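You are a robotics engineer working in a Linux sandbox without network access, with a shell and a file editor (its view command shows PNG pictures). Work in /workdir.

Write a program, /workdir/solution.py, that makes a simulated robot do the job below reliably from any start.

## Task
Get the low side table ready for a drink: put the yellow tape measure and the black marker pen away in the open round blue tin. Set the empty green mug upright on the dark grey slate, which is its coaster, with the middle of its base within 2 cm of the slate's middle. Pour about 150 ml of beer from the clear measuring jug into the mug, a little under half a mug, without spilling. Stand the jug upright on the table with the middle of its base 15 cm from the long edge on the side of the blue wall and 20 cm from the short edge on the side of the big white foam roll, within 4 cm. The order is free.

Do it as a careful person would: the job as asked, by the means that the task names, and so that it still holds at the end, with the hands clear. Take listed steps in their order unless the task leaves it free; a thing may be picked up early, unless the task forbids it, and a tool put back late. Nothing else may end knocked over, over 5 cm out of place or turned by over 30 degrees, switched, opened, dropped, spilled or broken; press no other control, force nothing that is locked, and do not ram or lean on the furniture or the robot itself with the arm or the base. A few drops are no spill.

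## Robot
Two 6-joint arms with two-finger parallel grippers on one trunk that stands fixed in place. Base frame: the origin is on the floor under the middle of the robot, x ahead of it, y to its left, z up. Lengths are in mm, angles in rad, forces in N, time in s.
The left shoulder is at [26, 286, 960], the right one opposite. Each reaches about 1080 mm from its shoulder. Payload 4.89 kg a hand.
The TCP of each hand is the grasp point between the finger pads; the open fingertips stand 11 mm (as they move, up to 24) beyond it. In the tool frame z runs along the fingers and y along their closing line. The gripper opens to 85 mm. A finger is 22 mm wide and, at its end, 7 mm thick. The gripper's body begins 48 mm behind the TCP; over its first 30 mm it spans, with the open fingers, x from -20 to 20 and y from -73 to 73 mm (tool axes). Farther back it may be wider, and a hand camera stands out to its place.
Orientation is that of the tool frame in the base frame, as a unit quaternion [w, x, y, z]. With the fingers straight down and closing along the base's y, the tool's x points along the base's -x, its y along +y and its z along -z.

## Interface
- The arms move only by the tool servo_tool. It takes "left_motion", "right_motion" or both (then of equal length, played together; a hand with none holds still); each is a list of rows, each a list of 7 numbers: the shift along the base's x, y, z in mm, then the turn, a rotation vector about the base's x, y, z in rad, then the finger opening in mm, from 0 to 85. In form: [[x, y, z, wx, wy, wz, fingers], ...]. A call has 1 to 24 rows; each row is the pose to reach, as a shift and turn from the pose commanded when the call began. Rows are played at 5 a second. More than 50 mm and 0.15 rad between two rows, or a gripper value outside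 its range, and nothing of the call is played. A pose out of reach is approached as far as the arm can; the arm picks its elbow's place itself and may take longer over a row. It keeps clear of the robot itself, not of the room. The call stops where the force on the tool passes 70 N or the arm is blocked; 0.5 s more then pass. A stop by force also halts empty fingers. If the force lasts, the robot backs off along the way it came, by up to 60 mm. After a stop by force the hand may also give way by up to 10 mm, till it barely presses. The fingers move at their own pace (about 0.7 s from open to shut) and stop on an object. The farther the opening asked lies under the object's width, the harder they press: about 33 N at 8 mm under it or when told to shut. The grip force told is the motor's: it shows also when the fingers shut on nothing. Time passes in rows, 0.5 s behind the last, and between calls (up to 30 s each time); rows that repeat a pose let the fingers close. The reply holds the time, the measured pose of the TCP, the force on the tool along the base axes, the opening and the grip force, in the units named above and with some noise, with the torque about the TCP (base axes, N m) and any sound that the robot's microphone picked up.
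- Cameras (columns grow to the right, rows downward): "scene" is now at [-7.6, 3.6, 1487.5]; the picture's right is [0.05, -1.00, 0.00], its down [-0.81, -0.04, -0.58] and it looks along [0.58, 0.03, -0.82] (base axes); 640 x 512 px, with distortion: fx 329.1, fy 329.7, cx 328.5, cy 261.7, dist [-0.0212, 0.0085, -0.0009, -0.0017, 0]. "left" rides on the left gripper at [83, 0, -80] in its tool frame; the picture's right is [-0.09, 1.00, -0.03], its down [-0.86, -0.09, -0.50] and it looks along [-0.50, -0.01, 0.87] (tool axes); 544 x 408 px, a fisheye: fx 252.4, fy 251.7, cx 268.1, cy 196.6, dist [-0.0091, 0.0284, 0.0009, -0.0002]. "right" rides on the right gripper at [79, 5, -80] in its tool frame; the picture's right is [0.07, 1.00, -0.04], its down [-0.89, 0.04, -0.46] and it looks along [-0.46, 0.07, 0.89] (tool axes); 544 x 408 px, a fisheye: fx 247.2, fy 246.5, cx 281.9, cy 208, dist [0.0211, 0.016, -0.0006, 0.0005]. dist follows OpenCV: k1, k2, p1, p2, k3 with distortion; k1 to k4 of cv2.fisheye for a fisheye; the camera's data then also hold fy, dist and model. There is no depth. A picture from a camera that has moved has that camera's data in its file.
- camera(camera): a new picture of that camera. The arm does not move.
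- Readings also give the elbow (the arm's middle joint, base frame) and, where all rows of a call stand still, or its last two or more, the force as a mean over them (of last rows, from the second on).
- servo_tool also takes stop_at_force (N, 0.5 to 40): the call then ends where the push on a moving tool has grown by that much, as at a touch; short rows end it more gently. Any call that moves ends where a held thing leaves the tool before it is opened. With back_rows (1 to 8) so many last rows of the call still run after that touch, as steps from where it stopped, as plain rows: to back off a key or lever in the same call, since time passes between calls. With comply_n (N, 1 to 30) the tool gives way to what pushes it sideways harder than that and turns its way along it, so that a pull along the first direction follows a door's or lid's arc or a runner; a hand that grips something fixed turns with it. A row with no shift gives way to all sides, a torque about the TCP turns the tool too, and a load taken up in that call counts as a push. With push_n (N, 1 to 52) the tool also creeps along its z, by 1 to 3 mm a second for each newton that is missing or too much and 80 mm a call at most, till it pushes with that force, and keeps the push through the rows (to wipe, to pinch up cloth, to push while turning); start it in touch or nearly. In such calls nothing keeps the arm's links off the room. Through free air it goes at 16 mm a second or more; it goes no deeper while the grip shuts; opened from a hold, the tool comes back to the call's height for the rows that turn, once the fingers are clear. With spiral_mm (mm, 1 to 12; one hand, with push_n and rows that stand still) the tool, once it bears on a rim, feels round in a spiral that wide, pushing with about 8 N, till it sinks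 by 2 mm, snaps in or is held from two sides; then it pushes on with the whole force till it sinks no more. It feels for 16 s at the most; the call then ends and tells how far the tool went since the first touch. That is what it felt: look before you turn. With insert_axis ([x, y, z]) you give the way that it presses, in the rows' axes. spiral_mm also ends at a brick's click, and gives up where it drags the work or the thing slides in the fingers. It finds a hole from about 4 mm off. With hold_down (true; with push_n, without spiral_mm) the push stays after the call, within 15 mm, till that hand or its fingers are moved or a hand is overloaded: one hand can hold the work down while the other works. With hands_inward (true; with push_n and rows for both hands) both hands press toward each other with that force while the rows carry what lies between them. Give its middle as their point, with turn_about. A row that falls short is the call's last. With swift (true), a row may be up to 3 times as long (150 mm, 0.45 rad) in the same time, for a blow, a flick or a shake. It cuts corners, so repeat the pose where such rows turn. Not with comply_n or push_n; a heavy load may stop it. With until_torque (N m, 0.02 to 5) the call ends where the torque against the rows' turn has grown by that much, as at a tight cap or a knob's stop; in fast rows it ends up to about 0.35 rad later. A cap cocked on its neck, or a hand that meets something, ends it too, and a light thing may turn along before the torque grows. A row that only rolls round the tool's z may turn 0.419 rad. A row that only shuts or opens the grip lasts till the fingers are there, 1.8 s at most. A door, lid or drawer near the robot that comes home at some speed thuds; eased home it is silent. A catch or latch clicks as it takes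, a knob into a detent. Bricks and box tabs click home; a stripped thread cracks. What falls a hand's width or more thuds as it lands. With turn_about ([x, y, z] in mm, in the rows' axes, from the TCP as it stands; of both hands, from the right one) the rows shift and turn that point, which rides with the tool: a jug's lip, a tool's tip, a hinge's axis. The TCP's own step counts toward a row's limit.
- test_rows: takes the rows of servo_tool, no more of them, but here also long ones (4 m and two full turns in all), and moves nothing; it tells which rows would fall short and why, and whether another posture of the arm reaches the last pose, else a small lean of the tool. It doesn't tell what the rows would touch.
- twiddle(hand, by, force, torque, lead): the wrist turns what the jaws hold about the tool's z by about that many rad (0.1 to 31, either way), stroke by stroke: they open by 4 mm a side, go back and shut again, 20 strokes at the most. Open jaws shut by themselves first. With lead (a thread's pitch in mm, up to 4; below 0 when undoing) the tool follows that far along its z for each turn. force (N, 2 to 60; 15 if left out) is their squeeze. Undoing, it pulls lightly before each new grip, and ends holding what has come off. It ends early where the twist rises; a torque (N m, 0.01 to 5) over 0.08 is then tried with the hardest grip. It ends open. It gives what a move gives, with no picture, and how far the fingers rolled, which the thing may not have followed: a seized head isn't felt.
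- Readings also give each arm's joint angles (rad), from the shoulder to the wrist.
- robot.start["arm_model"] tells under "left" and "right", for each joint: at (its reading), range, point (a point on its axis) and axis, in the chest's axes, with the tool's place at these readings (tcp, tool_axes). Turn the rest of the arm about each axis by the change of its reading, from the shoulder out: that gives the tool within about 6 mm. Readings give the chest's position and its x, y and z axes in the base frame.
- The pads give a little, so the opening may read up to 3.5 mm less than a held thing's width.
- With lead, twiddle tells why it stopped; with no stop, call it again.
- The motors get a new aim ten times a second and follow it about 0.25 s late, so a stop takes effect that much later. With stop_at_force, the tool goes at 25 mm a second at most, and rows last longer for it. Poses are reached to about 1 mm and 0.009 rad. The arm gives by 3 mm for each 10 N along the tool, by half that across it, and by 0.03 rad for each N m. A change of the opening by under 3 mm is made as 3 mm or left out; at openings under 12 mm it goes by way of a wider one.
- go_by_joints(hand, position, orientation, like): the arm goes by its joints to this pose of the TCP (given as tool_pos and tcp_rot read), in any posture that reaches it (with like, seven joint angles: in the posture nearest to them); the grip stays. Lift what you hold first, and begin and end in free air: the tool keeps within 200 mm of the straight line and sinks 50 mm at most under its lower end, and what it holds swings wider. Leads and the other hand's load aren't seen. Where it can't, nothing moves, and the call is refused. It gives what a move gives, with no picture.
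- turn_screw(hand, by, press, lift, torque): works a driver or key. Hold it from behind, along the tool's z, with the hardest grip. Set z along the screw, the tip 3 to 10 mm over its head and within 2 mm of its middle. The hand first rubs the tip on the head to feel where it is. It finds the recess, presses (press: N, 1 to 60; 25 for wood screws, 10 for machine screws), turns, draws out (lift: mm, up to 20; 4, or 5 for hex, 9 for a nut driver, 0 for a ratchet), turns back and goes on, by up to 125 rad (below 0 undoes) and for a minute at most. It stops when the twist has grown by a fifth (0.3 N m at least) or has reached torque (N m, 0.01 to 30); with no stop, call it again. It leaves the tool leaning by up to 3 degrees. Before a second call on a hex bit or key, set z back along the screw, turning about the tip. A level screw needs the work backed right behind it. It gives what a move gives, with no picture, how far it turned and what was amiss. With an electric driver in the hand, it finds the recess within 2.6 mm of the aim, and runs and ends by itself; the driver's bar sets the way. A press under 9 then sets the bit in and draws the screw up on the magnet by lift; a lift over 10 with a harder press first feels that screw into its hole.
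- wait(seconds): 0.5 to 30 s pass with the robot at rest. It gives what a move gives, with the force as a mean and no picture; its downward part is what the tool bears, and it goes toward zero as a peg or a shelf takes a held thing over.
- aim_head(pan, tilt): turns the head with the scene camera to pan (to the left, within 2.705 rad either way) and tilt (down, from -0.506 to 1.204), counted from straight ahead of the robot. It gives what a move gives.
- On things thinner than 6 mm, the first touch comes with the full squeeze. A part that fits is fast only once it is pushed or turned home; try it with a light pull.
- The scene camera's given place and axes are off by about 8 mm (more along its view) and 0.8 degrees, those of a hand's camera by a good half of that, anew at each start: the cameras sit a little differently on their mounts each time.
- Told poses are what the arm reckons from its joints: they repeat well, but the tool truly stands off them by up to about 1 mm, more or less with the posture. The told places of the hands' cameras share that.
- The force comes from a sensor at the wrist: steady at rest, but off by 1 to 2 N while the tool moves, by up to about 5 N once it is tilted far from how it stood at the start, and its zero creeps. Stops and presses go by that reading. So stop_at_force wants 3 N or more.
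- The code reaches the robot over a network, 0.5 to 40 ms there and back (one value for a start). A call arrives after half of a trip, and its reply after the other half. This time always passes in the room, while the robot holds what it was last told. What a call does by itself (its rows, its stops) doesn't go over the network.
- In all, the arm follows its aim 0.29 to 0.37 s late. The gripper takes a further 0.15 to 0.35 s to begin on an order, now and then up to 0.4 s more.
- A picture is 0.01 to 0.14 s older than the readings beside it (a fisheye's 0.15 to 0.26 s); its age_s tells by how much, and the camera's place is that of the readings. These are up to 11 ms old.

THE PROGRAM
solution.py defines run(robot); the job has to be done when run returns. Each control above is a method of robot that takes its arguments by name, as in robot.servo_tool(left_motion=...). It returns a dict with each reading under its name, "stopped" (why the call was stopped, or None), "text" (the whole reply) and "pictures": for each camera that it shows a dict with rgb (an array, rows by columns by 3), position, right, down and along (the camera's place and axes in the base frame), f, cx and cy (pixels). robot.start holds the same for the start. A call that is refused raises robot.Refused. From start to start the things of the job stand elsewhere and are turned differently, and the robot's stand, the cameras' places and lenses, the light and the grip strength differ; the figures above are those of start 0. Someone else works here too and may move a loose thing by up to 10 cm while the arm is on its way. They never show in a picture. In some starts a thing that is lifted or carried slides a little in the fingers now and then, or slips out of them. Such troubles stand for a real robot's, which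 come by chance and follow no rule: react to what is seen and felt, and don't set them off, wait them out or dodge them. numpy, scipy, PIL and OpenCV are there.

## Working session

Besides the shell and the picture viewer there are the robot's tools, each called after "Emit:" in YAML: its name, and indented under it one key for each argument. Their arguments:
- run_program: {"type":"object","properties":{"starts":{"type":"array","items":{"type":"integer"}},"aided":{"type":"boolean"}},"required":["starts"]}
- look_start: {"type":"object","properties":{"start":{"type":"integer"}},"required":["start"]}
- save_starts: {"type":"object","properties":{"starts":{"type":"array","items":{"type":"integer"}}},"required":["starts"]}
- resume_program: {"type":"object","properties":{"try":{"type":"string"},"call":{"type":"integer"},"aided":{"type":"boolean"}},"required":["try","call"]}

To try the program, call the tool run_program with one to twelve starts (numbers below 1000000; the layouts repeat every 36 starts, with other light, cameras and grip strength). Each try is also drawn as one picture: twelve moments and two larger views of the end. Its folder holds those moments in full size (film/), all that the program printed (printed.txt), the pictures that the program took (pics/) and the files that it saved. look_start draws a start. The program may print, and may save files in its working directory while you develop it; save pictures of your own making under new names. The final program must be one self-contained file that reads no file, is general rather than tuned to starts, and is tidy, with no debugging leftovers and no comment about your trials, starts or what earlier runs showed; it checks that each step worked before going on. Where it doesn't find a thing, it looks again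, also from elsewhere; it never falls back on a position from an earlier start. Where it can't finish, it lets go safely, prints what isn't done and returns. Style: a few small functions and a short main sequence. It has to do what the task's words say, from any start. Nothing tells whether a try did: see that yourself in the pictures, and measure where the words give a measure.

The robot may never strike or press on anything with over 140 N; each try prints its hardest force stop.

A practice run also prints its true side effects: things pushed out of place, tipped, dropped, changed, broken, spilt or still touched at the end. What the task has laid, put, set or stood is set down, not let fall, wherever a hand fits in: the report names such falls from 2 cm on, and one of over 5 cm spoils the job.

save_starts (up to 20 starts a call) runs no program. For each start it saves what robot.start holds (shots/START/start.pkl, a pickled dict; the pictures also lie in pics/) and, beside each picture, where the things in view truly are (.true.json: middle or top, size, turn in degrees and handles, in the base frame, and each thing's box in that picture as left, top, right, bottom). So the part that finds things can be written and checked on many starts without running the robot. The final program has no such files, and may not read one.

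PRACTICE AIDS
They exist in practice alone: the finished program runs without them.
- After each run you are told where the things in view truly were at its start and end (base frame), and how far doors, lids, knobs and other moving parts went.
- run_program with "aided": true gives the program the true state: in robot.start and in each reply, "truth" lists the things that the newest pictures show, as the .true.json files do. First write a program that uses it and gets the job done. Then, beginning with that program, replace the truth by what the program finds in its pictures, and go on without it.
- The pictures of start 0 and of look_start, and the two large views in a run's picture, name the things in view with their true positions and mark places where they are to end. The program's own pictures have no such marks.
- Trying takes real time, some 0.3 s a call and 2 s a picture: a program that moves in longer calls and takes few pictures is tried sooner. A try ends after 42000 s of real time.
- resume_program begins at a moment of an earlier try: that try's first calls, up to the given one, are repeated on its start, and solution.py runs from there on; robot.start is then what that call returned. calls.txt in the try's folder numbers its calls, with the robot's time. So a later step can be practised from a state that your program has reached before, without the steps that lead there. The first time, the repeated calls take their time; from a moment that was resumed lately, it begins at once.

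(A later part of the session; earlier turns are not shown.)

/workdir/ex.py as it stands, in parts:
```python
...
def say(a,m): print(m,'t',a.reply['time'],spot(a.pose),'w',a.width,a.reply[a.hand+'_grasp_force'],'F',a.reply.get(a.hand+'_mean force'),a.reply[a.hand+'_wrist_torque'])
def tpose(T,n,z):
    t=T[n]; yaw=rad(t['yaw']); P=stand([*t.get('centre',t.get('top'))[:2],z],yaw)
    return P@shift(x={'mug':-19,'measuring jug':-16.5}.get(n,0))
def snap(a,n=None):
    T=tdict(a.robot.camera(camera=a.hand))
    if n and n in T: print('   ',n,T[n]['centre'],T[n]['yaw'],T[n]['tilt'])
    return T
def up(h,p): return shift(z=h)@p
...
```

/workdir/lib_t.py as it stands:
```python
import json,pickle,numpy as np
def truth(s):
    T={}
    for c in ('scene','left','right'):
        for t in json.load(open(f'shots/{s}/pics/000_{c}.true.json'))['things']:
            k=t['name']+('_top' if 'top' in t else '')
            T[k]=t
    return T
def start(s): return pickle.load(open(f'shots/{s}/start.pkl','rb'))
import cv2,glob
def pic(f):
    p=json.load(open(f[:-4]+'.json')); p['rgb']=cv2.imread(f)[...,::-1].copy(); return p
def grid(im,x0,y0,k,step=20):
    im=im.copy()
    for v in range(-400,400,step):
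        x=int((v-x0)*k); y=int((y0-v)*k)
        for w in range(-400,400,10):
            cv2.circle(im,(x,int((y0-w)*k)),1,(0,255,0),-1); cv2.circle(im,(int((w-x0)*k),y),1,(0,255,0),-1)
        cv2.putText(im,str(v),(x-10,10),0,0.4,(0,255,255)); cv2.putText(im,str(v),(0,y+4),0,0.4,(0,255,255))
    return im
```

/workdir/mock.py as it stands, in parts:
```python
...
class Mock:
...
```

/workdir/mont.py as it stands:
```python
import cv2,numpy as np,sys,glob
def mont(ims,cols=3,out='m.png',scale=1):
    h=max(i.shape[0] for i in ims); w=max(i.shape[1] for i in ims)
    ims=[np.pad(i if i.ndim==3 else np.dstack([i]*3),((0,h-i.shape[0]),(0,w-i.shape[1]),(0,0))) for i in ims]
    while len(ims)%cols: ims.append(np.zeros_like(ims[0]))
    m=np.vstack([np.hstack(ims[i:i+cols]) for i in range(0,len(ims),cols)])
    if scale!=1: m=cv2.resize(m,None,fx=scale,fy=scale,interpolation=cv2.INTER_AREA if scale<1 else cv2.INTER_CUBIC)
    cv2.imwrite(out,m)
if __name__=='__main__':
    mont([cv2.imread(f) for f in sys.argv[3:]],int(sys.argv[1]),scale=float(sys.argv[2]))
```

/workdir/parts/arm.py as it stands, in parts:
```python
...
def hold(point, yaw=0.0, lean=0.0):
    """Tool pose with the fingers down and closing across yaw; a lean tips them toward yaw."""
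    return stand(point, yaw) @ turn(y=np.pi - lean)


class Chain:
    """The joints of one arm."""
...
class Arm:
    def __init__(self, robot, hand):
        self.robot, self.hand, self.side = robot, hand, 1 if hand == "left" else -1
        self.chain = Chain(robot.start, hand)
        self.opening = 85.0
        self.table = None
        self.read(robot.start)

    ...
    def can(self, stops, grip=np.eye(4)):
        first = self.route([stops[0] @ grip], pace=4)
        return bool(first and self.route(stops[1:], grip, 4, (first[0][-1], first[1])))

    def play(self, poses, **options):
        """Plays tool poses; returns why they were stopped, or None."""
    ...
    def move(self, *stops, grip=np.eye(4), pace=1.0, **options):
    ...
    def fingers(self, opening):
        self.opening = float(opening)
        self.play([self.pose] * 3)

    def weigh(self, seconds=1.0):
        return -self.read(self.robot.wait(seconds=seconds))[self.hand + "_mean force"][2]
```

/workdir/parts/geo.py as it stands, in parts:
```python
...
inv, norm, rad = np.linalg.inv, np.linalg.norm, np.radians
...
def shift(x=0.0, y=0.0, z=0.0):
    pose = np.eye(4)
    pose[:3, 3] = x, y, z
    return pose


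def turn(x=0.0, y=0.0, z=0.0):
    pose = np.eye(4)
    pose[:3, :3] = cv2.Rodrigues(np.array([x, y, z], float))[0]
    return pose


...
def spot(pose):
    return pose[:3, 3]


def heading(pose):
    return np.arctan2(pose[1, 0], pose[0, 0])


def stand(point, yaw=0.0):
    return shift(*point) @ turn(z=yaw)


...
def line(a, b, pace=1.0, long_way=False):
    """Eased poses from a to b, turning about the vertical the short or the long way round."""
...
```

Emit:
run_program:
  starts: [3]
  aided: true

```text
start 3: the program ran to its end; ended at 136 s after 70 calls; force stops 0; side effects: jug is still touched; picture: runs/006_start3/film.png
truly, at the start (base frame, mm): tape measure middle [574.0, 185.0, 485.0], turned -21.0 degrees; biscuit tin middle [821.0, 177.0, 490.0], turned 2.0 degrees; marker pen middle [593.0, -107.0, 456.0], turned 2.0 degrees; mug middle [611.0, -235.0, 495.0], turned 2.0 degrees; slate top [563.0, 62.0, 457.0], turned -20.0 degrees; measuring jug middle [801.0, -141.0, 520.0], turned -87.0 degrees; low side table top [754.0, 105.0, 448.0], turned 2.0 degrees; tape measure lock middle [533.0, 201.0, 488.0], slid to 0.1 (shut 0.0, open 8.0); slate middle [563.0, 62.0, 452.0], turned -20.0 degrees; plastic strip coil middle [647.0, 370.0, 485.0], turned 17.0 degrees; torch button middle [498.0, 367.0, 485.0], slid to -0.0 (shut 0.0, open 2.0); marker cap middle [597.0, -155.0, 457.0], turned 2.0 degrees; orange torch middle [498.0, 360.0, 468.0], turned 91.0 degrees
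truly, at the end (base frame, mm): tape measure middle [574.0, 185.0, 485.0], turned -21.0 degrees; biscuit tin middle [821.0, 177.0, 490.0], turned 2.0 degrees; marker pen middle [593.0, -107.0, 456.0], turned 2.0 degrees; mug middle [580.0, 67.0, 504.0], turned 8.0 degrees; slate top [563.0, 62.0, 457.0], turned -20.0 degrees; measuring jug middle [822.0, -73.0, 560.0], turned -72.0 degrees; low side table top [754.0, 105.0, 448.0], turned 2.0 degrees; lot sticker middle [981.0, -211.0, 448.0], turned 2.0 degrees; marker cap middle [597.0, -155.0, 457.0], turned 2.0 degrees; slate middle [563.0, 62.0, 452.0], turned -20.0 degrees; torch button middle [498.0, 367.0, 485.0], slid to -0.0 (shut 0.0, open 2.0); orange torch middle [498.0, 360.0, 468.0], turned 91.0 degrees; tape measure lock middle [533.0, 201.0, 488.0], slid to 0.1 (shut 0.0, open 8.0); plastic strip coil middle [647.0, 370.0, 485.0], turned 17.0 degrees
truly, parts that move: tape measure lock slides from 0 (shut) to 8 (open) mm: 0.1 at the start, 0.1 to 0.1 on the way, 0.1 at the end; torch button slides from 0 (shut) to 2 (open) mm: -0 at the start, -0 to -0 on the way, -0 at the end; tool case lid turns from 0 (shut) to 105 (open) degrees: -0 at the start, -0 to -0 on the way, -0 at the end; measuring tape slides from 0 (shut) to 204 (open) mm: -0 at the start, -0 to -0 on the way, -0 at the end; kitchen spray trigger turns from 0 (shut) to 19 (open) degrees: -0 at the start, -0 to -0 on the way, -0 at the end
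    mug [611.0, -235.0, 495.0] 2.0 0
None
grip mug t 13.3 [ 590.5 -199.   538.3] w 5.5 36.3 F [-0.57, -0.61, 1.51] [-0.14, -0.03, 0.0]
    mug [610.0, -235.0, 496.0] -1.0 0
weight 4.1
    mug [610.0, -233.0, 524.0] -1.0 2
    mug [580.0, 66.0, 515.0] 8.0 1
stopped in row 6 (right hand): the force on the tool changed by as much as was asked; the commanded pose now lies on the row's line, as far along as the tool got
set at [ 0.60807284 -0.65101735  1.02274403]
    mug [580.0, 67.0, 504.0] 8.0 0
    measuring jug [801.0, -141.0, 520.0] -87.0 0
None
grip measuring jug t 40.7 [ 741.7 -127.8  586. ] w 5.2 35.7 F [1.24, -0.01, 0.73] [0.01, 0.06, -0.01]
    measuring jug [800.0, -139.0, 520.0] -86.0 0
weight 5.239999999999999
    measuring jug [799.0, -139.0, 550.0] -86.0 0
    measuring jug [803.0, -77.0, 533.0] -72.0 0
stopped in row 7 (right hand): the force on the tool changed by as much as was asked; the commanded pose now lies on the row's line, as far along as the tool got
set at [-0.22048847  0.31576187  0.24817506]
    measuring jug [803.0, -77.0, 520.0] -71.0 0
None
open t 69.7 [ 825.1 -154.8  546.6] w 32.8 0.0 F [-2.16, 0.25, 3.1] [-0.25, 0.1, -0.19]
handle t 73.1 [ 824.9 -154.7  546.9] w 9.9 37.2 F [-2.15, 3.15, 3.2] [-0.02, 0.07, -0.15]
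    measuring jug [813.0, -73.0, 520.0] -66.0 0
weight 5.82
lifted t 79.2 [ 825.8 -154.7  596.4] w 10.4 36.6 F [-1.04, 2.03, -2.72] [-0.76, 0.09, -0.24]
    measuring jug [824.0, -74.0, 558.0] -72.0 9
weight 5.859999999999999
weight 5.88
weight 5.890000000000001
    measuring jug [825.0, -74.0, 558.0] -72.0 9
weight 5.3100000000000005 5.3100000000000005
weight 5.16 5.140000000000001
weight 5.51 5.53
weight 4.98 4.970000000000001
    measuring jug [822.0, -73.0, 560.0] -72.0 7
end t 136.1 [ 824.1 -155.2  597.3] w 10.4 36.9 F [-1.15, 1.85, -1.87] [-0.8, 0.19, -0.24]
[801.69653306 -77.48737346 571.70927903]
```

```bash
cd /workdir && cat >> ex.py <<'E'
def tipped(mug,h,tilt,off=12,high=25):
    return stand(spot(mug),h)@shift(off,0,95+high)@turn(y=-rad(tilt))@shift(70,0,-145)
def rimgrip(psi,y,lean=0): return turn(z=rad(psi))@shift(58,0,138)@turn(y=rad(4.3))@hold([0,0,0],rad(y),rad(lean))
def eye(point,az,zen,dist,roll=0):
    # camera on top, tool z along the line of sight
    return stand(point,az)@turn(y=zen)@shift(z=dist)@hold([0,0,0],roll)@shift(-80,0,80)
E
cat parts/geo.py parts/arm.py ex.py e3.py > solution.py
cat > t.py <<'E'
import runpy,time; from mock import *
M=runpy.run_path('solution.py'); globals().update(M)
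hs=range(-180,31,15); print('   ',' '.join('%4d'%h for h in hs))
for s in range(36):
    m=Mock(s,M); R=m.a['right']; T=truth(s); z=T['low side table_top']['top'][2]; tb=R.table=tpose(T,'low side table_top',z)
    R.move(hold([500,-250,800]))
    jug=tpose(T,'measuring jug',z); mug=tpose(T,'slate_top',z+9); o=[]
    for h in hs:
        h=rad(h)+heading(tb); c=''
        for (psi,y),k in zip(itertools.product((-32,32),(-90,90)),'abcd'):
            c+=k if any(R.can([up(40,jug),jug,up(30,jug),tipped(mug,h,0,70,65),tipped(mug,h,40),tipped(mug,h,85),tipped(mug,h,0,70,65),tb@stand([130,-160,0],rad(e-psi))],rimgrip(psi,y)) for e in (200,160,240)) else '.'
        o.append(c)
    print('%3d'%s,' '.join(o), ''.join(k if R.can([jug],rimgrip(psi,y)) else '.' for (psi,y),k in zip(itertools.product((-32,32),(-90,90)),'abcd')), round(norm(spot(tb@shift(130,-160))[:2]-[60,-420])))
E
python3 t.py
```

```text
    -180 -165 -150 -135 -120 -105  -90  -75  -60  -45  -30  -15    0   15   30
  0 abcd ..cd .... .... .... ab.. ab.d ab.d ...d .... .... abcd abcd abcd abcd abcd 838
  1 ..cd ..cd .... .... .... .... ab.. ab.d ab.d .... .... ab.. abcd abcd abcd abcd 819
  2 .... .... .... .... .... ab.. ab.. ab.d .... .... ab.. abcd abcd abcd abcd abcd 856
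  3 .... .... .... .... .... .... ab.. ab.. ...d .... .... abcd abcd .bcd .bc. abcd 908
  4 ..cd .... .... .... .... .... ab.. ab.d ab.d .... .... ab.. abcd abcd abcd abcd 828
  5 ..cd .... .... .... .... ab.. ab.. ab.d .... .... .b.. abcd abcd abcd abcd abcd 862
  6 ..cd .... .... .... .... ab.. ab.. ab.d .... .... .... abcd abcd abcd abcd abcd 908
  7 .... .... .... .... .... .... ab.. ab.d .... .... ab.. abcd .bcd .bc. .bc. abcd 911
  8 .... .... .... .... .... .... .... .... .... .... .... .... .... .... .... .... 909
  9 a.cd abcd abcd abcd abcd ab.d ab.d ab.d ab.d .... .... abcd abcd abcd ..cd abcd 782
 10 .... .... .... .... .... .... .... .... .... .... .... .... .... .... .... .... 974
 11 ..cd .... .... .... .... .... ab.. ab.d .... .... .... abcd abcd abcd abcd abcd 869
 12 .... .... .... .... .... .... .... ab.. ab.d .... .... ab.. abcd abcd ab.. abcd 848
 13 .... .... .... .... .... .... .... ab.. .... .... .b.. .b.. .b.. .... .... abcd 909
 14 ..cd ..cd .... .... .... ab.. ab.d ab.d .... .... .... abcd abcd abcd abcd abcd 829
 15 .... .... .... .... .... .... ab.. ab.. ...d .... .... abcd abcd .bcd .bc. abcd 908
 16 a.cd abcd abcd ..cd ab.. ab.d ab.d ab.d ab.d .... .... ab.. abcd abcd abcd abcd 788
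 17 .... .... .... .... .... .... .... ab.. .... .... .... abcd .bcd .b.. .... abcd 888
 18 .... .... .... .... .... .... .... .... .... .... .... .... .... .... .... .... 858
 19 abcd abcd abcd abcd ab.d ab.d ab.d ab.d ...d .... .... abcd abcd ..cd ..cd abcd 832
 20 .... .... .... .... .... .... .... ab.. .... .... .... .b.d .b.. .... .... abcd 941
 21 ..cd ..cd .... .... ab.. ab.. ab.d ab.d .... .... .... abcd abcd abcd abcd abcd 818
 22 .... .... .... .... .... .... .... ab.. .... .... .... abcd abcd abcd .b.. abcd 859
 23 ..cd ..cd .... .... .... ab.. ab.. ab.d ab.d .... .... abcd abcd abcd abcd abcd 879
 24 .... .... .... .... .... .... .... ab.. .... .... .... .bcd .b.. .b.. .... abcd 910
 25 ..cd .... .... .... .... ab.. ab.d ab.d ...d .... .... abcd abcd abcd abcd abcd 868
 26 .... .... .... .... .... .... .... ab.. .... .... .... abcd abcd .bcd .b.. abcd 878Traceback (most recent call last):
  File "/workdir/t.py", line 6, in <module>
    R.move(hold([500,-250,800]))
    ~~~~~~^^^^^^^^^^^^^^^^^^^^^^
  File "solution.py", line 173, in move
    raise Trouble("the %s arm cannot get there" % self.hand)
<run_path>.Trouble: the right arm cannot get there
```

```bash
cd /workdir && grep -n camera runs/006_start3/calls.txt | head -7; cat > e4.py <<'E'
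def run(robot):
    z=448; J='measuring jug'
    R=Arm(robot,'right'); L=Arm(robot,'left'); tb=R.table=L.table=stand([754,105,448],rad(2))
    mug=stand([580,67,457],rad(8))@shift(-19); jug=stand([801,-141,z],rad(-87))@shift(-16.5)
    g=rimgrip(-32,90); h=rad(-15)
    R.opening=40; R.move(up(100,jug@g),up(35,jug@g)); print(R.move(jug@g,stop_at_force=6)); w0=R.weigh(1); snap(R); R.fingers(0); R.weigh(); say(R,'rim')
    R.move(up(30,jug),grip=g,pace=.3); print('weight',R.weigh(1)-w0); snap(R,J)
    R.move(tipped(mug,h,0,70,65),tipped(mug,h,40),grip=g,pace=.6)
    L.fingers(85); L.move(eye(spot(mug)+[0,0,95],h+np.pi/2,rad(30),220)); say(L,'eye'); L.weigh(); print(snap(L,J)['mug']); snap(R)
    for t in [50,55]+list(range(58,80,2)):
        R.move(tipped(mug,h,t),grip=g,pace=.2)
        print(t,[R.weigh(.5) for i in range(4)],spot(R.pose@inv(g)@shift(16.5,0,72.5)).round(),end=''); T=snap(L,J)
        if t in (66,78): snap(R)
    print(T['mug'],T[J])
    R.move(tipped(mug,h,40),tipped(mug,h,0,70,65),grip=g,pace=.6); print('weight',R.weigh(1)-w0); snap(R,J); snap(L)
E
cat parts/geo.py parts/arm.py ex.py e4.py > solution.py; python3 mock.py 3 | tail -1
```

```text
4:4 6.7 s camera
9:9 13.3 s camera
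12:12 16.1 s camera
15:15 21.5 s camera
20:20 27.8 s camera
23:23 33.8 s camera
28:28 40.7 s camera
ok 23
```

Emit:
resume_program:
  try: "006_start3"
  call: 20
  aided: true

```text
start 3: the program ran to its end; ended at 138 s after 101 calls; force stops 0; side effects: spilled 9 ml or g; jug is still touched; something was spilt; picture: runs/007_start3/film.png
truly, at the start (base frame, mm): tape measure middle [574.0, 185.0, 485.0], turned -21.0 degrees; biscuit tin middle [821.0, 177.0, 490.0], turned 2.0 degrees; marker pen middle [593.0, -107.0, 456.0], turned 2.0 degrees; mug middle [611.0, -235.0, 495.0], turned 2.0 degrees; slate top [563.0, 62.0, 457.0], turned -20.0 degrees; measuring jug middle [801.0, -141.0, 520.0], turned -87.0 degrees; low side table top [754.0, 105.0, 448.0], turned 2.0 degrees; tape measure lock middle [533.0, 201.0, 488.0], slid to 0.1 (shut 0.0, open 8.0); slate middle [563.0, 62.0, 452.0], turned -20.0 degrees; plastic strip coil middle [647.0, 370.0, 485.0], turned 17.0 degrees; torch button middle [498.0, 367.0, 485.0], slid to -0.0 (shut 0.0, open 2.0); marker cap middle [597.0, -155.0, 457.0], turned 2.0 degrees; orange torch middle [498.0, 360.0, 468.0], turned 91.0 degrees
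truly, at the end (base frame, mm): tape measure middle [574.0, 185.0, 485.0], turned -21.0 degrees; biscuit tin middle [821.0, 177.0, 490.0], turned 2.0 degrees; marker pen middle [593.0, -107.0, 456.0], turned 2.0 degrees; mug middle [579.0, 68.0, 504.0], turned 8.0 degrees; slate top [563.0, 62.0, 457.0], turned -20.0 degrees; measuring jug middle [708.0, 23.0, 546.0], turned -14.0 degrees; low side table top [754.0, 105.0, 448.0], turned 2.0 degrees; tape measure lock middle [533.0, 201.0, 488.0], slid to 0.1 (shut 0.0, open 8.0); slate middle [563.0, 62.0, 452.0], turned -20.0 degrees; plastic strip coil middle [647.0, 370.0, 485.0], turned 17.0 degrees; torch button middle [498.0, 367.0, 485.0], slid to -0.0 (shut 0.0, open 2.0); marker cap middle [597.0, -155.0, 457.0], turned 2.0 degrees; orange torch middle [498.0, 360.0, 468.0], turned 91.0 degrees; lot sticker middle [981.0, -211.0, 448.0], turned 2.0 degrees; lid middle [895.0, 379.0, 465.0], turned 2.0 degrees
truly, parts that move: tape measure lock slides from 0 (shut) to 8 (open) mm: 0.1 at the start, 0.1 to 0.1 on the way, 0.1 at the end; torch button slides from 0 (shut) to 2 (open) mm: -0 at the start, -0 to -0 on the way, -0 at the end; tool case lid turns from 0 (shut) to 105 (open) degrees: -0 at the start, -0 to -0 on the way, -0 at the end; kitchen spray trigger turns from 0 (shut) to 19 (open) degrees: -0 at the start, -0 to -0 on the way, -0 at the end
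None
rim t 38.6 [ 772.  -175.8  585.7] w 3.5 33.8 F [1.27, -0.75, 0.96] [0.03, -0.09, -0.1]
weight 6.199999999999999
    measuring jug [800.0, -139.0, 551.0] -86.0 0
eye t 56.6 [597.5 198.6 632.8] w 85.3 0.0 F None [0.06, -0.14, 0.04]
    measuring jug [678.0, 31.0, 576.0] -14.0 38
{'name': 'mug', 'centre': [579.0, 68.0, 504.0], 'size': [116.0, 78.0, 95.0], 'yaw': 8.0, 'tilt': 0, 'foot_top_z': [457.0, 552.0], 'handles': [[632.0, 75.0, 512.0]]}
50 [3.17, 3.16, 3.16, 3.18] [680.  33. 596.]    measuring jug [677.0, 32.0, 594.0] -13.0 49
55 [2.99, 3.01, 3.03, 3.04] [678.  33. 607.]    measuring jug [675.0, 31.0, 605.0] -12.0 53
58 [2.35, 2.35, 2.35, 2.33] [676.  33. 612.]    measuring jug [673.0, 32.0, 610.0] -13.0 56
60 [2.54, 2.55, 2.54, 2.49] [675.  34. 615.]    measuring jug [672.0, 33.0, 613.0] -12.0 58
62 [2.24, 2.17, 2.12, 2.11] [673.  35. 619.]    measuring jug [670.0, 33.0, 617.0] -12.0 60
64 [1.86, 1.78, 1.72, 1.68] [672.  34. 623.]    measuring jug [669.0, 33.0, 621.0] -12.0 61
66 [1.44, 1.35, 1.29, 1.25] [671.  35. 626.]    measuring jug [667.0, 34.0, 624.0] -12.0 64
68 [1.33, 1.24, 1.2, 1.15] [669.  35. 630.]    measuring jug [666.0, 33.0, 627.0] -12.0 65
70 [0.43, 0.36, 0.29, 0.24] [667.  36. 634.]    measuring jug [664.0, 34.0, 631.0] -11.0 68
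72 [0.47, 0.44, 0.37, 0.37] [665.  37. 637.]    measuring jug [662.0, 35.0, 634.0] -11.0 69
74 [-0.26, -0.36, -0.39, -0.46] [664.  37. 639.]    measuring jug [661.0, 35.0, 637.0] -11.0 71
76 [-0.7, -0.78, -0.81, -0.79] [661.  37. 643.]    measuring jug [658.0, 36.0, 640.0] -11.0 74
78 [-0.93, -0.98, -1.09, -1.09] [658.  38. 647.]    measuring jug [655.0, 37.0, 644.0] -7.0 76
{'name': 'mug', 'centre': [579.0, 68.0, 504.0], 'size': [116.0, 78.0, 95.0], 'yaw': 8.0, 'tilt': 0, 'foot_top_z': [457.0, 552.0], 'handles': [[632.0, 75.0, 512.0]]} {'name': 'measuring jug', 'centre': [655.0, 37.0, 644.0], 'size': [173.0, 120.0, 145.0], 'yaw': -7.0, 'tilt': 76, 'foot_top_z': [539.0, 748.0], 'handles': [[669.0, 36.0, 723.0]]}
weight 3.03
    measuring jug [708.0, 23.0, 546.0] -14.0 3
```

```bash
cd /workdir && python3 -c "
import glob,cv2; from mont import mont
L=sorted(glob.glob('runs/007_start3/pics/*left.png')); R=sorted(glob.glob('runs/007_start3/pics/*right.png')); print(len(L),len(R),L[0],R)
L=L[-15:]
ims=[cv2.resize(cv2.imread(f)[0:200,140:407],None,fx=1.5,fy=1.5,interpolation=cv2.INTER_CUBIC) for f in L[3:]]
ims+=[cv2.resize(cv2.imread(f),(400,300),interpolation=cv2.INTER_AREA) for f in [L[6],R[-5],R[-4],R[-3]]]
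mont(ims,4)"
```

```text
15 7 runs/007_start3/pics/044_left.png ['runs/007_start3/pics/025_right.png', 'runs/007_start3/pics/030_right.png', 'runs/007_start3/pics/036_right.png', 'runs/007_start3/pics/045_right.png', 'runs/007_start3/pics/095_right.png', 'runs/007_start3/pics/137_right.png', 'runs/007_start3/pics/142_right.png']
```

View /workdir/m.png

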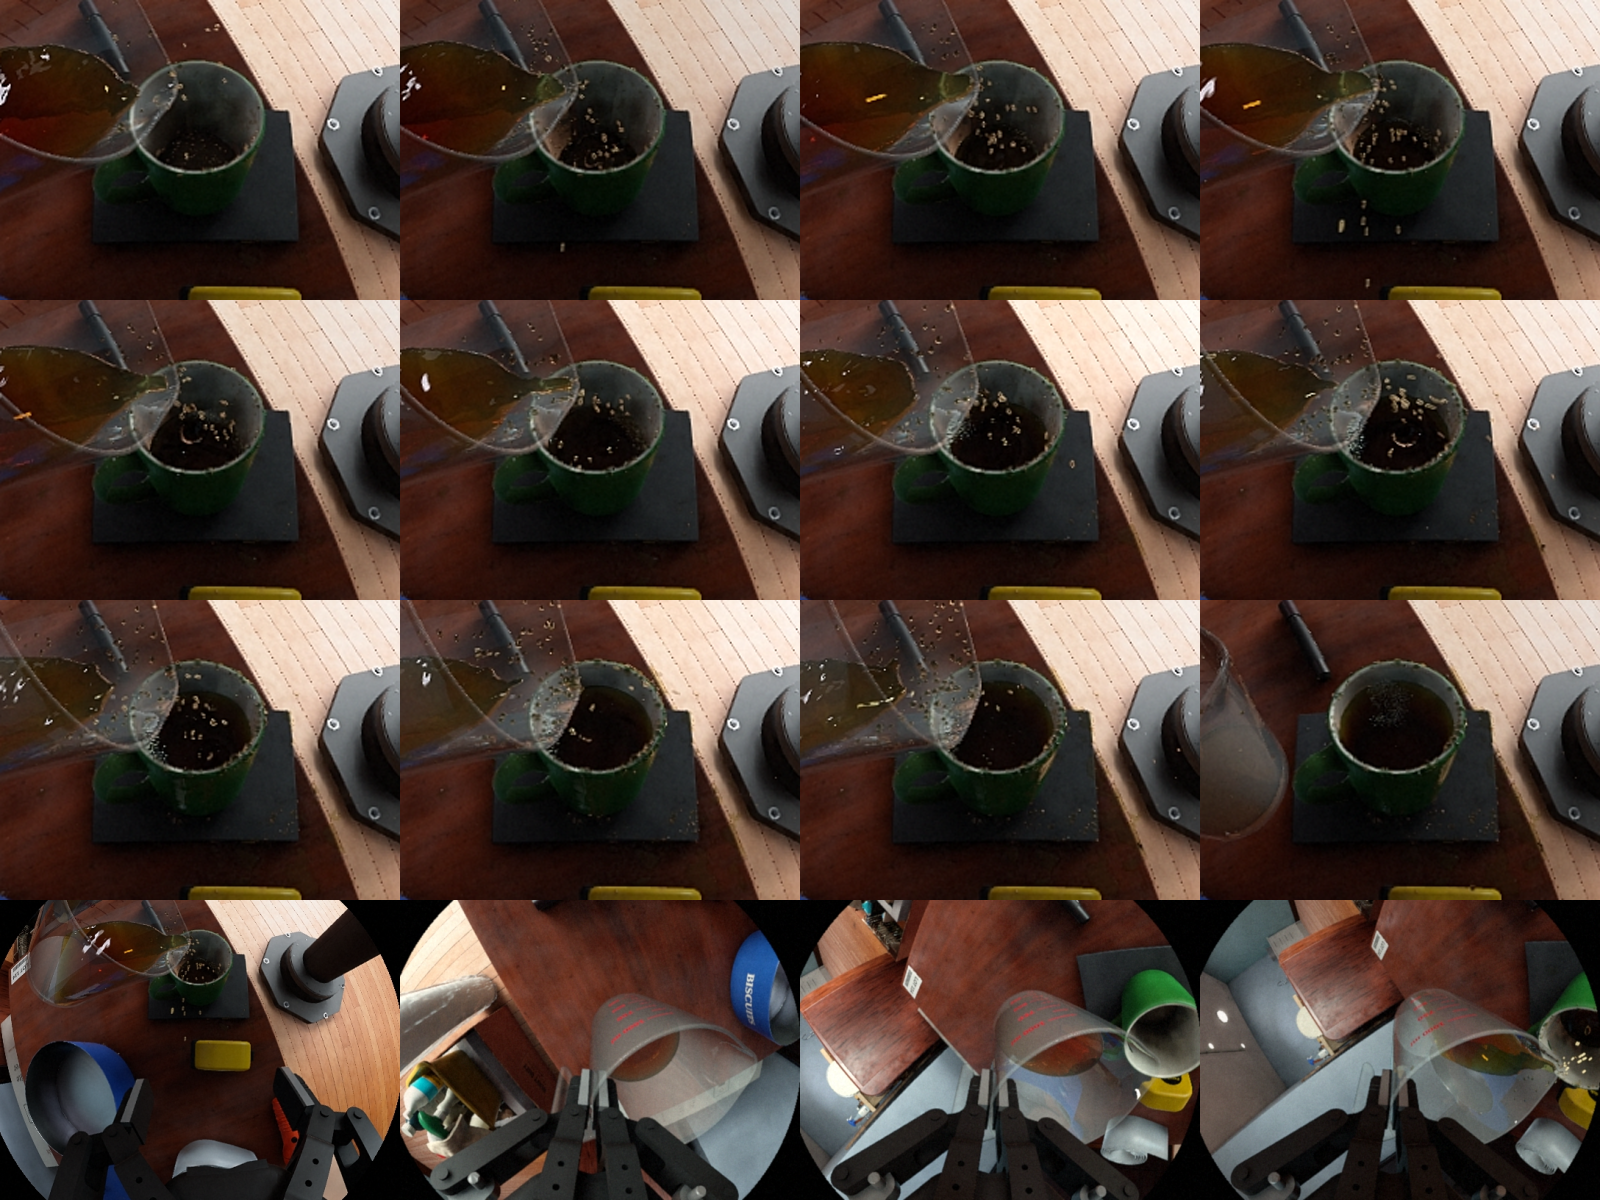

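```bash
cd /workdir && sed -n 1,18p runs/007_start3/calls.txt | tr '\n' ';'; cat > e5.py <<'E'
OFF,HIGH,STEP,T0,T1=12,16,2,56,72
def run(robot):
    z=448; J='measuring jug'
    R=Arm(robot,'right'); L=Arm(robot,'left'); R.opening=0
    mug=stand([580,67,457],rad(8))@shift(-19)
    g=rimgrip(-32,90); h=rad(-15)
    R.play([p@g for p in line(R.pose@inv(g),tipped(mug,h,T0,OFF,HIGH),.3)]); w0=R.weigh(1)
    for t in np.arange(T0+STEP,T1+.1,STEP):
        R.play([tipped(mug,h,t,OFF,HIGH)@g]); print(t,R.reply['time'],round(w0+R.reply['right_force'][2],2),end='; '); snap(L)
    R.play([tipped(mug,h,t,OFF,HIGH)@g for t in (T1-4,T1-10,T0)]); snap(L); print('poured',w0-R.weigh(2)); snap(L)
E
sed -i 's/self.chain = Chain(robot.start, hand)/self.chain = Chain(robot.start, hand)/' parts/arm.py
python3 - <<'E'
from lib_t import *
S=start(3)
open('model3.py','w').write("_M=%r\n_C=Chain\ndef Chain(s,h): return _C(s if 'arm_model' in s and 'chest axes' in s else _M,h)\n"%{k:S[k] for k in ('arm_model','chest axes','chest position')})
E
cat parts/geo.py parts/arm.py ex.py model3.py e5.py > solution.py
```

```text
1 2.5 s servo_tool;2 5.1 s servo_tool;3 6.6 s wait;4 6.7 s camera;5 7.9 s servo_tool;6 9.9 s servo_tool;7 11.8 s servo_tool;8 13.3 s wait;9 13.3 s camera;10 14.6 s servo_tool;11 16.1 s wait;12 16.1 s camera;13 20.0 s servo_tool;14 21.5 s wait;15 21.5 s camera;16 23.3 s servo_tool;17 25.1 s servo_tool;18 26.8 s servo_tool;
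```

```bash
cd /workdir && sed -n 21,42p runs/007_start3/calls.txt | tr '\n' ';'
```

```text
21 31.5 s servo_tool;22 33.5 s servo_tool;23 35.1 s wait;24 35.1 s camera;25 37.1 s servo_tool;26 38.6 s wait;27 40.1 s servo_tool;28 41.6 s wait;29 41.6 s camera;30 47.1 s servo_tool;31 50.5 s servo_tool;32 51.8 s servo_tool;33 56.6 s servo_tool;34 58.1 s wait;35 58.2 s camera;36 58.2 s camera;37 61.0 s servo_tool;38 62.1 s wait;39 63.1 s wait;40 64.1 s wait;41 65.1 s wait;42 65.1 s camera;
```

Emit:
resume_program:
  try: "007_start3"
  call: 36

```text
start 3: the program crashed; ended at 64 s after 4 calls; force stops 0; side effects: jug tipped; jug is still touched; picture: runs/008_start3/film.png
truly, at the start (base frame, mm): tape measure middle [574.0, 185.0, 485.0], turned -21.0 degrees; biscuit tin middle [821.0, 177.0, 490.0], turned 2.0 degrees; marker pen middle [593.0, -107.0, 456.0], turned 2.0 degrees; mug middle [611.0, -235.0, 495.0], turned 2.0 degrees; slate top [563.0, 62.0, 457.0], turned -20.0 degrees; measuring jug middle [801.0, -141.0, 520.0], turned -87.0 degrees; low side table top [754.0, 105.0, 448.0], turned 2.0 degrees; tape measure lock middle [533.0, 201.0, 488.0], slid to 0.1 (shut 0.0, open 8.0); slate middle [563.0, 62.0, 452.0], turned -20.0 degrees; plastic strip coil middle [647.0, 370.0, 485.0], turned 17.0 degrees; torch button middle [498.0, 367.0, 485.0], slid to -0.0 (shut 0.0, open 2.0); marker cap middle [597.0, -155.0, 457.0], turned 2.0 degrees; orange torch middle [498.0, 360.0, 468.0], turned 91.0 degrees
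truly, at the end (base frame, mm): tape measure middle [574.0, 185.0, 485.0], turned -21.0 degrees; biscuit tin middle [821.0, 177.0, 490.0], turned 2.0 degrees; marker pen middle [593.0, -107.0, 456.0], turned 2.0 degrees; mug middle [577.0, 68.0, 504.0], turned 8.0 degrees; slate top [563.0, 62.0, 457.0], turned -20.0 degrees; measuring jug middle [679.0, 33.0, 599.0], turned -11.0 degrees; low side table top [754.0, 105.0, 448.0], turned 2.0 degrees; tape measure lock middle [533.0, 201.0, 488.0], slid to 0.1 (shut 0.0, open 8.0); slate middle [563.0, 62.0, 452.0], turned -20.0 degrees; plastic strip coil middle [647.0, 370.0, 485.0], turned 17.0 degrees; torch button middle [498.0, 367.0, 485.0], slid to -0.0 (shut 0.0, open 2.0); orange torch middle [498.0, 360.0, 468.0], turned 91.0 degrees; marker cap middle [597.0, -155.0, 457.0], turned 2.0 degrees; lid middle [895.0, 379.0, 465.0], turned 2.0 degrees
truly, parts that move: tape measure lock slides from 0 (shut) to 8 (open) mm: 0.1 at the start, 0.1 to 0.1 on the way, 0.1 at the end; torch button slides from 0 (shut) to 2 (open) mm: -0 at the start, -0 to -0 on the way, -0 at the end; kitchen spray trigger turns from 0 (shut) to 19 (open) degrees: -0 at the start, -0 to -0 on the way, -0 at the end
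58.0 63.6 -0.94; Traceback (most recent call last):
  File "<frozen runpy>", line 203, in _run_module_as_main
  File "<frozen runpy>", line 88, in _run_code
  File "solution.py", line 225, in run
    R.play([tipped(mug,h,t,OFF,HIGH)@g]); print(t,R.reply['time'],round(w0+R.reply['right_force'][2],2),end='; '); snap(L)
                                                                                                                   ~~~~^^^
  File "solution.py", line 192, in snap
    T=tdict(a.robot.camera(camera=a.hand))
  File "solution.py", line 186, in tdict
    def tdict(r): return {t['name']+('_top' if 'top' in t else ''):t for t in r['truth']}
                                                                              ~^^^^^^^^^
KeyError: 'truth'
```

```bash
cd /workdir && cat > pv.py <<'E'
import glob,cv2,sys; from mont import mont
d=sorted(glob.glob('runs/*'))[-1] if len(sys.argv)<2 else sys.argv[1]
L=sorted(glob.glob(d+'/pics/*left.png'))[-10:]
mont([cv2.resize(cv2.imread(f)[0:180,170:390],None,fx=1.4,fy=1.4,interpolation=cv2.INTER_CUBIC) for f in L],5)
E
python3 pv.py
```

```text
(no output)
```

View /workdir/m.png

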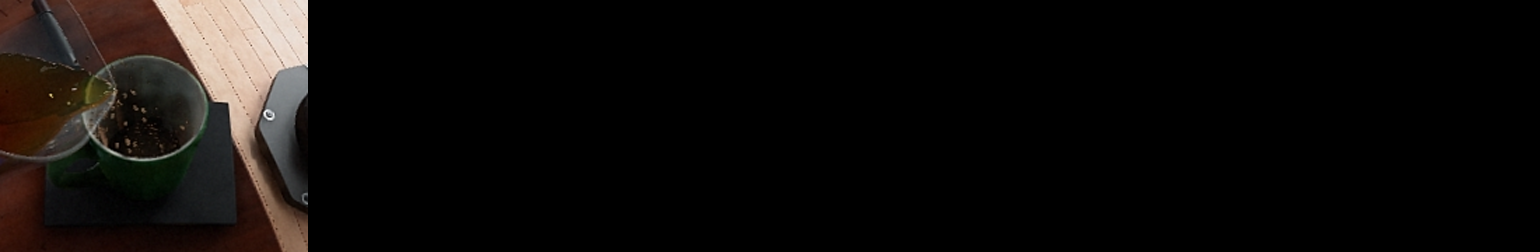

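```bash
cd /workdir && ls -ld --time-style=full-iso runs/* e3.py e4.py e5.py mont.py pv.py model3.py | awk '{print $7,$9}'; ls -l --time-style=full-iso runs/007_start3/pics/*.png runs/007_start3/*.* runs/008_start3/*.* | awk '{print substr($7,1,8),$9}' | sed 's#runs/##' | tr '\n' ';'
```

```text
07:26:19.459569676 e3.py
07:32:52.764702660 e4.py
09:12:54.274912201 e5.py
09:12:54.355839402 model3.py
07:15:57.144289432 mont.py
09:25:00.727695351 pv.py
07:15:48.431543060 runs/003_start2
07:18:26.331549720 runs/004_start2
07:25:19.455567145 runs/005_start2
07:30:46.827580953 runs/006_start3
09:09:47.847831535 runs/007_start3
09:24:59.335869980 runs/008_start3
00:00:00 007_start3/calls.txt;00:00:00 007_start3/film.png;00:00:00 007_start3/pics/025_right.png;00:00:00 007_start3/pics/030_right.png;00:00:00 007_start3/pics/036_right.png;00:00:00 007_start3/pics/044_left.png;00:00:00 007_start3/pics/045_right.png;00:00:00 007_start3/pics/052_left.png;00:00:00 007_start3/pics/059_left.png;00:00:00 007_start3/pics/066_left.png;00:00:00 007_start3/pics/073_left.png;00:00:00 007_start3/pics/080_left.png;00:00:00 007_start3/pics/087_left.png;00:00:00 007_start3/pics/094_left.png;00:00:00 007_start3/pics/095_right.png;00:00:00 007_start3/pics/102_left.png;00:00:00 007_start3/pics/109_left.png;00:00:00 007_start3/pics/116_left.png;00:00:00 007_start3/pics/123_left.png;00:00:00 007_start3/pics/130_left.png;00:00:00 007_start3/pics/136_left.png;00:00:00 007_start3/pics/137_right.png;00:00:00 007_start3/pics/142_right.png;00:00:00 007_start3/pics/143_left.png;09:05:04 007_start3/printed.txt;07:33:19 007_start3/solution.py;00:00:00 008_start3/calls.txt;00:00:00 008_start3/film.png;09:18:12 008_start3/printed.txt;09:13:24 008_start3/solution.py;
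```

```bash
cd /workdir && python3 -c "
import glob,cv2,numpy as np; from mont import mont
def g(f,y,x,h=130,w=170): return (255*(cv2.resize(cv2.imread(f)[y:y+h,x:x+w],(510,390),interpolation=cv2.INTER_CUBIC)/255.)**0.55).astype(np.uint8)
d='runs/007_start3/pics/'
mont([g(d+'044_left.png',25,180),g(d+'094_left.png',25,180),g(d+'143_left.png',20,170,170,222),g(d+'045_right.png',130,374),g(d+'095_right.png',170,374),g(d+'137_right.png',170,374)],3)"
```

```text
(no output)
```

View /workdir/m.png

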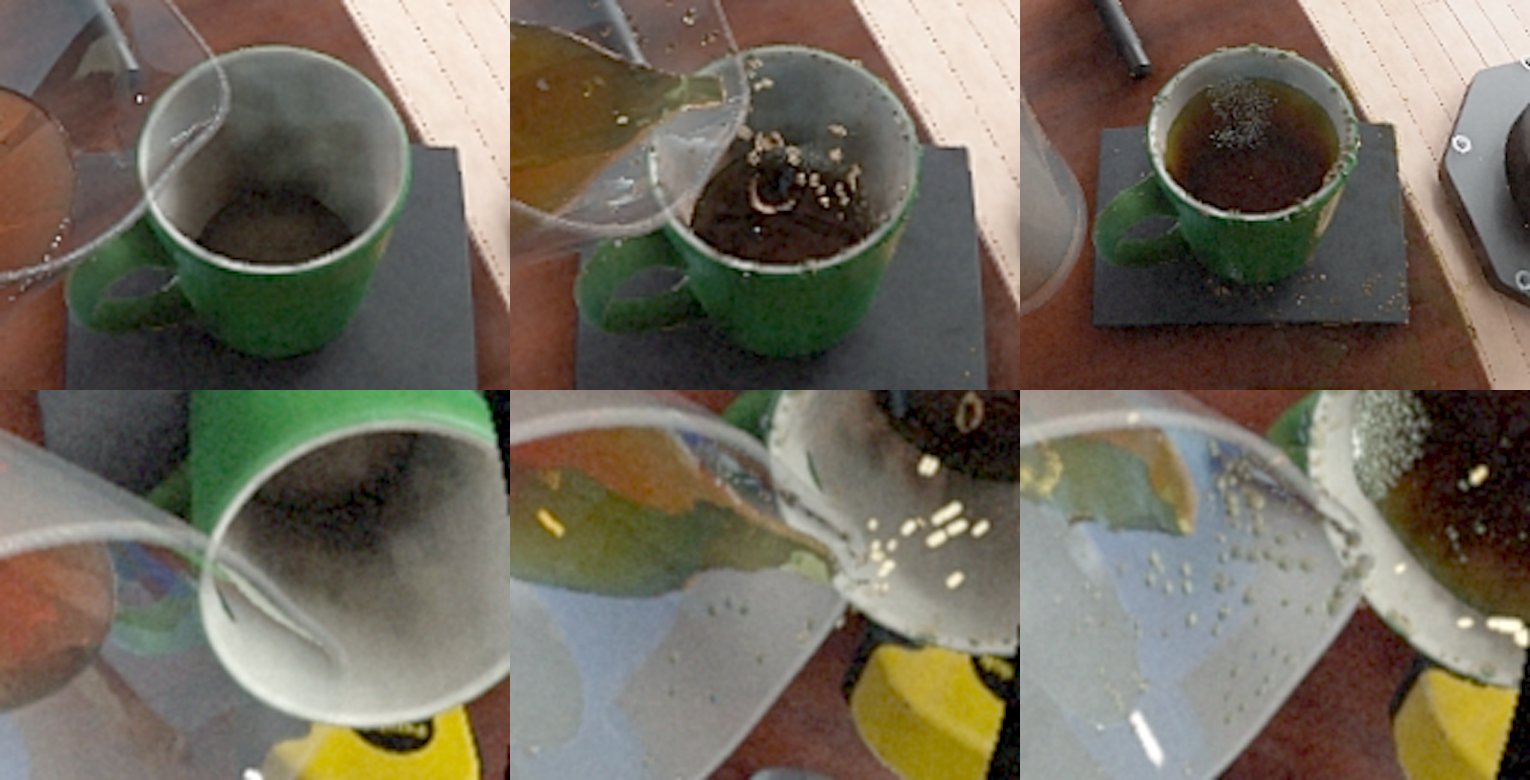

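```bash
cd /workdir && cat > e5.py <<'E'
OFF,HIGH=15,26
def run(robot):
    z=448; J='measuring jug'
    R=Arm(robot,'right'); L=Arm(robot,'left'); R.opening=0
    mug=stand([580,72,457],rad(8))@shift(-19)
    g=rimgrip(-32,90); h=rad(-15)
    def go(*ts):
        R.play([tipped(mug,h,t,OFF,HIGH)@g for t in ts]); print(ts[-1],R.reply['time'],R.reply['right_force'],end='; '); snap(L,J)
    go(43,48,53,56); go(58,60); go(61.5,63); go(64.5,66); go(67.5,69); snap(R); go(66,60,53,48)
    R.move(tipped(mug,h,0,70,65),grip=g); snap(L,J); snap(R)
E
cat parts/geo.py parts/arm.py ex.py model3.py e5.py > solution.py
```

```text
(no output)
```

Emit:
resume_program:
  try: "007_start3"
  call: 36
  aided: true

```text
start 3: the program ran to its end; ended at 68 s after 16 calls; force stops 0; side effects: jug is still touched; picture: runs/009_start3/film.png
truly, at the start (base frame, mm): tape measure middle [574.0, 185.0, 485.0], turned -21.0 degrees; biscuit tin middle [821.0, 177.0, 490.0], turned 2.0 degrees; marker pen middle [593.0, -107.0, 456.0], turned 2.0 degrees; mug middle [611.0, -235.0, 495.0], turned 2.0 degrees; slate top [563.0, 62.0, 457.0], turned -20.0 degrees; measuring jug middle [801.0, -141.0, 520.0], turned -87.0 degrees; low side table top [754.0, 105.0, 448.0], turned 2.0 degrees; tape measure lock middle [533.0, 201.0, 488.0], slid to 0.1 (shut 0.0, open 8.0); slate middle [563.0, 62.0, 452.0], turned -20.0 degrees; plastic strip coil middle [647.0, 370.0, 485.0], turned 17.0 degrees; torch button middle [498.0, 367.0, 485.0], slid to -0.0 (shut 0.0, open 2.0); marker cap middle [597.0, -155.0, 457.0], turned 2.0 degrees; orange torch middle [498.0, 360.0, 468.0], turned 91.0 degrees
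truly, at the end (base frame, mm): tape measure middle [574.0, 185.0, 485.0], turned -21.0 degrees; biscuit tin middle [821.0, 177.0, 490.0], turned 2.0 degrees; marker pen middle [593.0, -107.0, 456.0], turned 2.0 degrees; mug middle [577.0, 68.0, 504.0], turned 8.0 degrees; slate top [563.0, 62.0, 457.0], turned -20.0 degrees; measuring jug middle [711.0, 30.0, 539.0], turned -13.0 degrees; low side table top [754.0, 105.0, 448.0], turned 2.0 degrees; tape measure lock middle [533.0, 201.0, 488.0], slid to 0.1 (shut 0.0, open 8.0); slate middle [563.0, 62.0, 452.0], turned -20.0 degrees; plastic strip coil middle [647.0, 370.0, 485.0], turned 17.0 degrees; torch button middle [498.0, 367.0, 485.0], slid to -0.0 (shut 0.0, open 2.0); marker cap middle [597.0, -155.0, 457.0], turned 2.0 degrees; orange torch middle [498.0, 360.0, 468.0], turned 91.0 degrees; lot sticker middle [981.0, -211.0, 448.0], turned 2.0 degrees; lid middle [895.0, 379.0, 465.0], turned 2.0 degrees
truly, parts that move: tape measure lock slides from 0 (shut) to 8 (open) mm: 0.1 at the start, 0.1 to 0.1 on the way, 0.1 at the end; torch button slides from 0 (shut) to 2 (open) mm: -0 at the start, -0 to -0 on the way, -0 at the end
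56 59.9 [-0.6, 1.4, -3.2];     measuring jug [683.0, 37.0, 605.0] -11.0 56
60 61.0 [-0.3, 1.1, -2.5];     measuring jug [680.0, 38.0, 613.0] -11.0 59
63 62.0 [-0.9, 1.1, -2.2];     measuring jug [679.0, 39.0, 619.0] -11.0 62
66 63.1 [-0.1, 1.4, -1.2];     measuring jug [676.0, 39.0, 624.0] -10.0 65
69 64.2 [-0.3, 1.4, -1.3];     measuring jug [674.0, 40.0, 630.0] -10.0 68
48 65.7 [-0.2, 1.5, -1.4];     measuring jug [685.0, 36.0, 589.0] -12.0 47
    measuring jug [711.0, 30.0, 539.0] -13.0 0
```

```bash
cd /workdir && python3 pv.py
```

```text
(no output)
```

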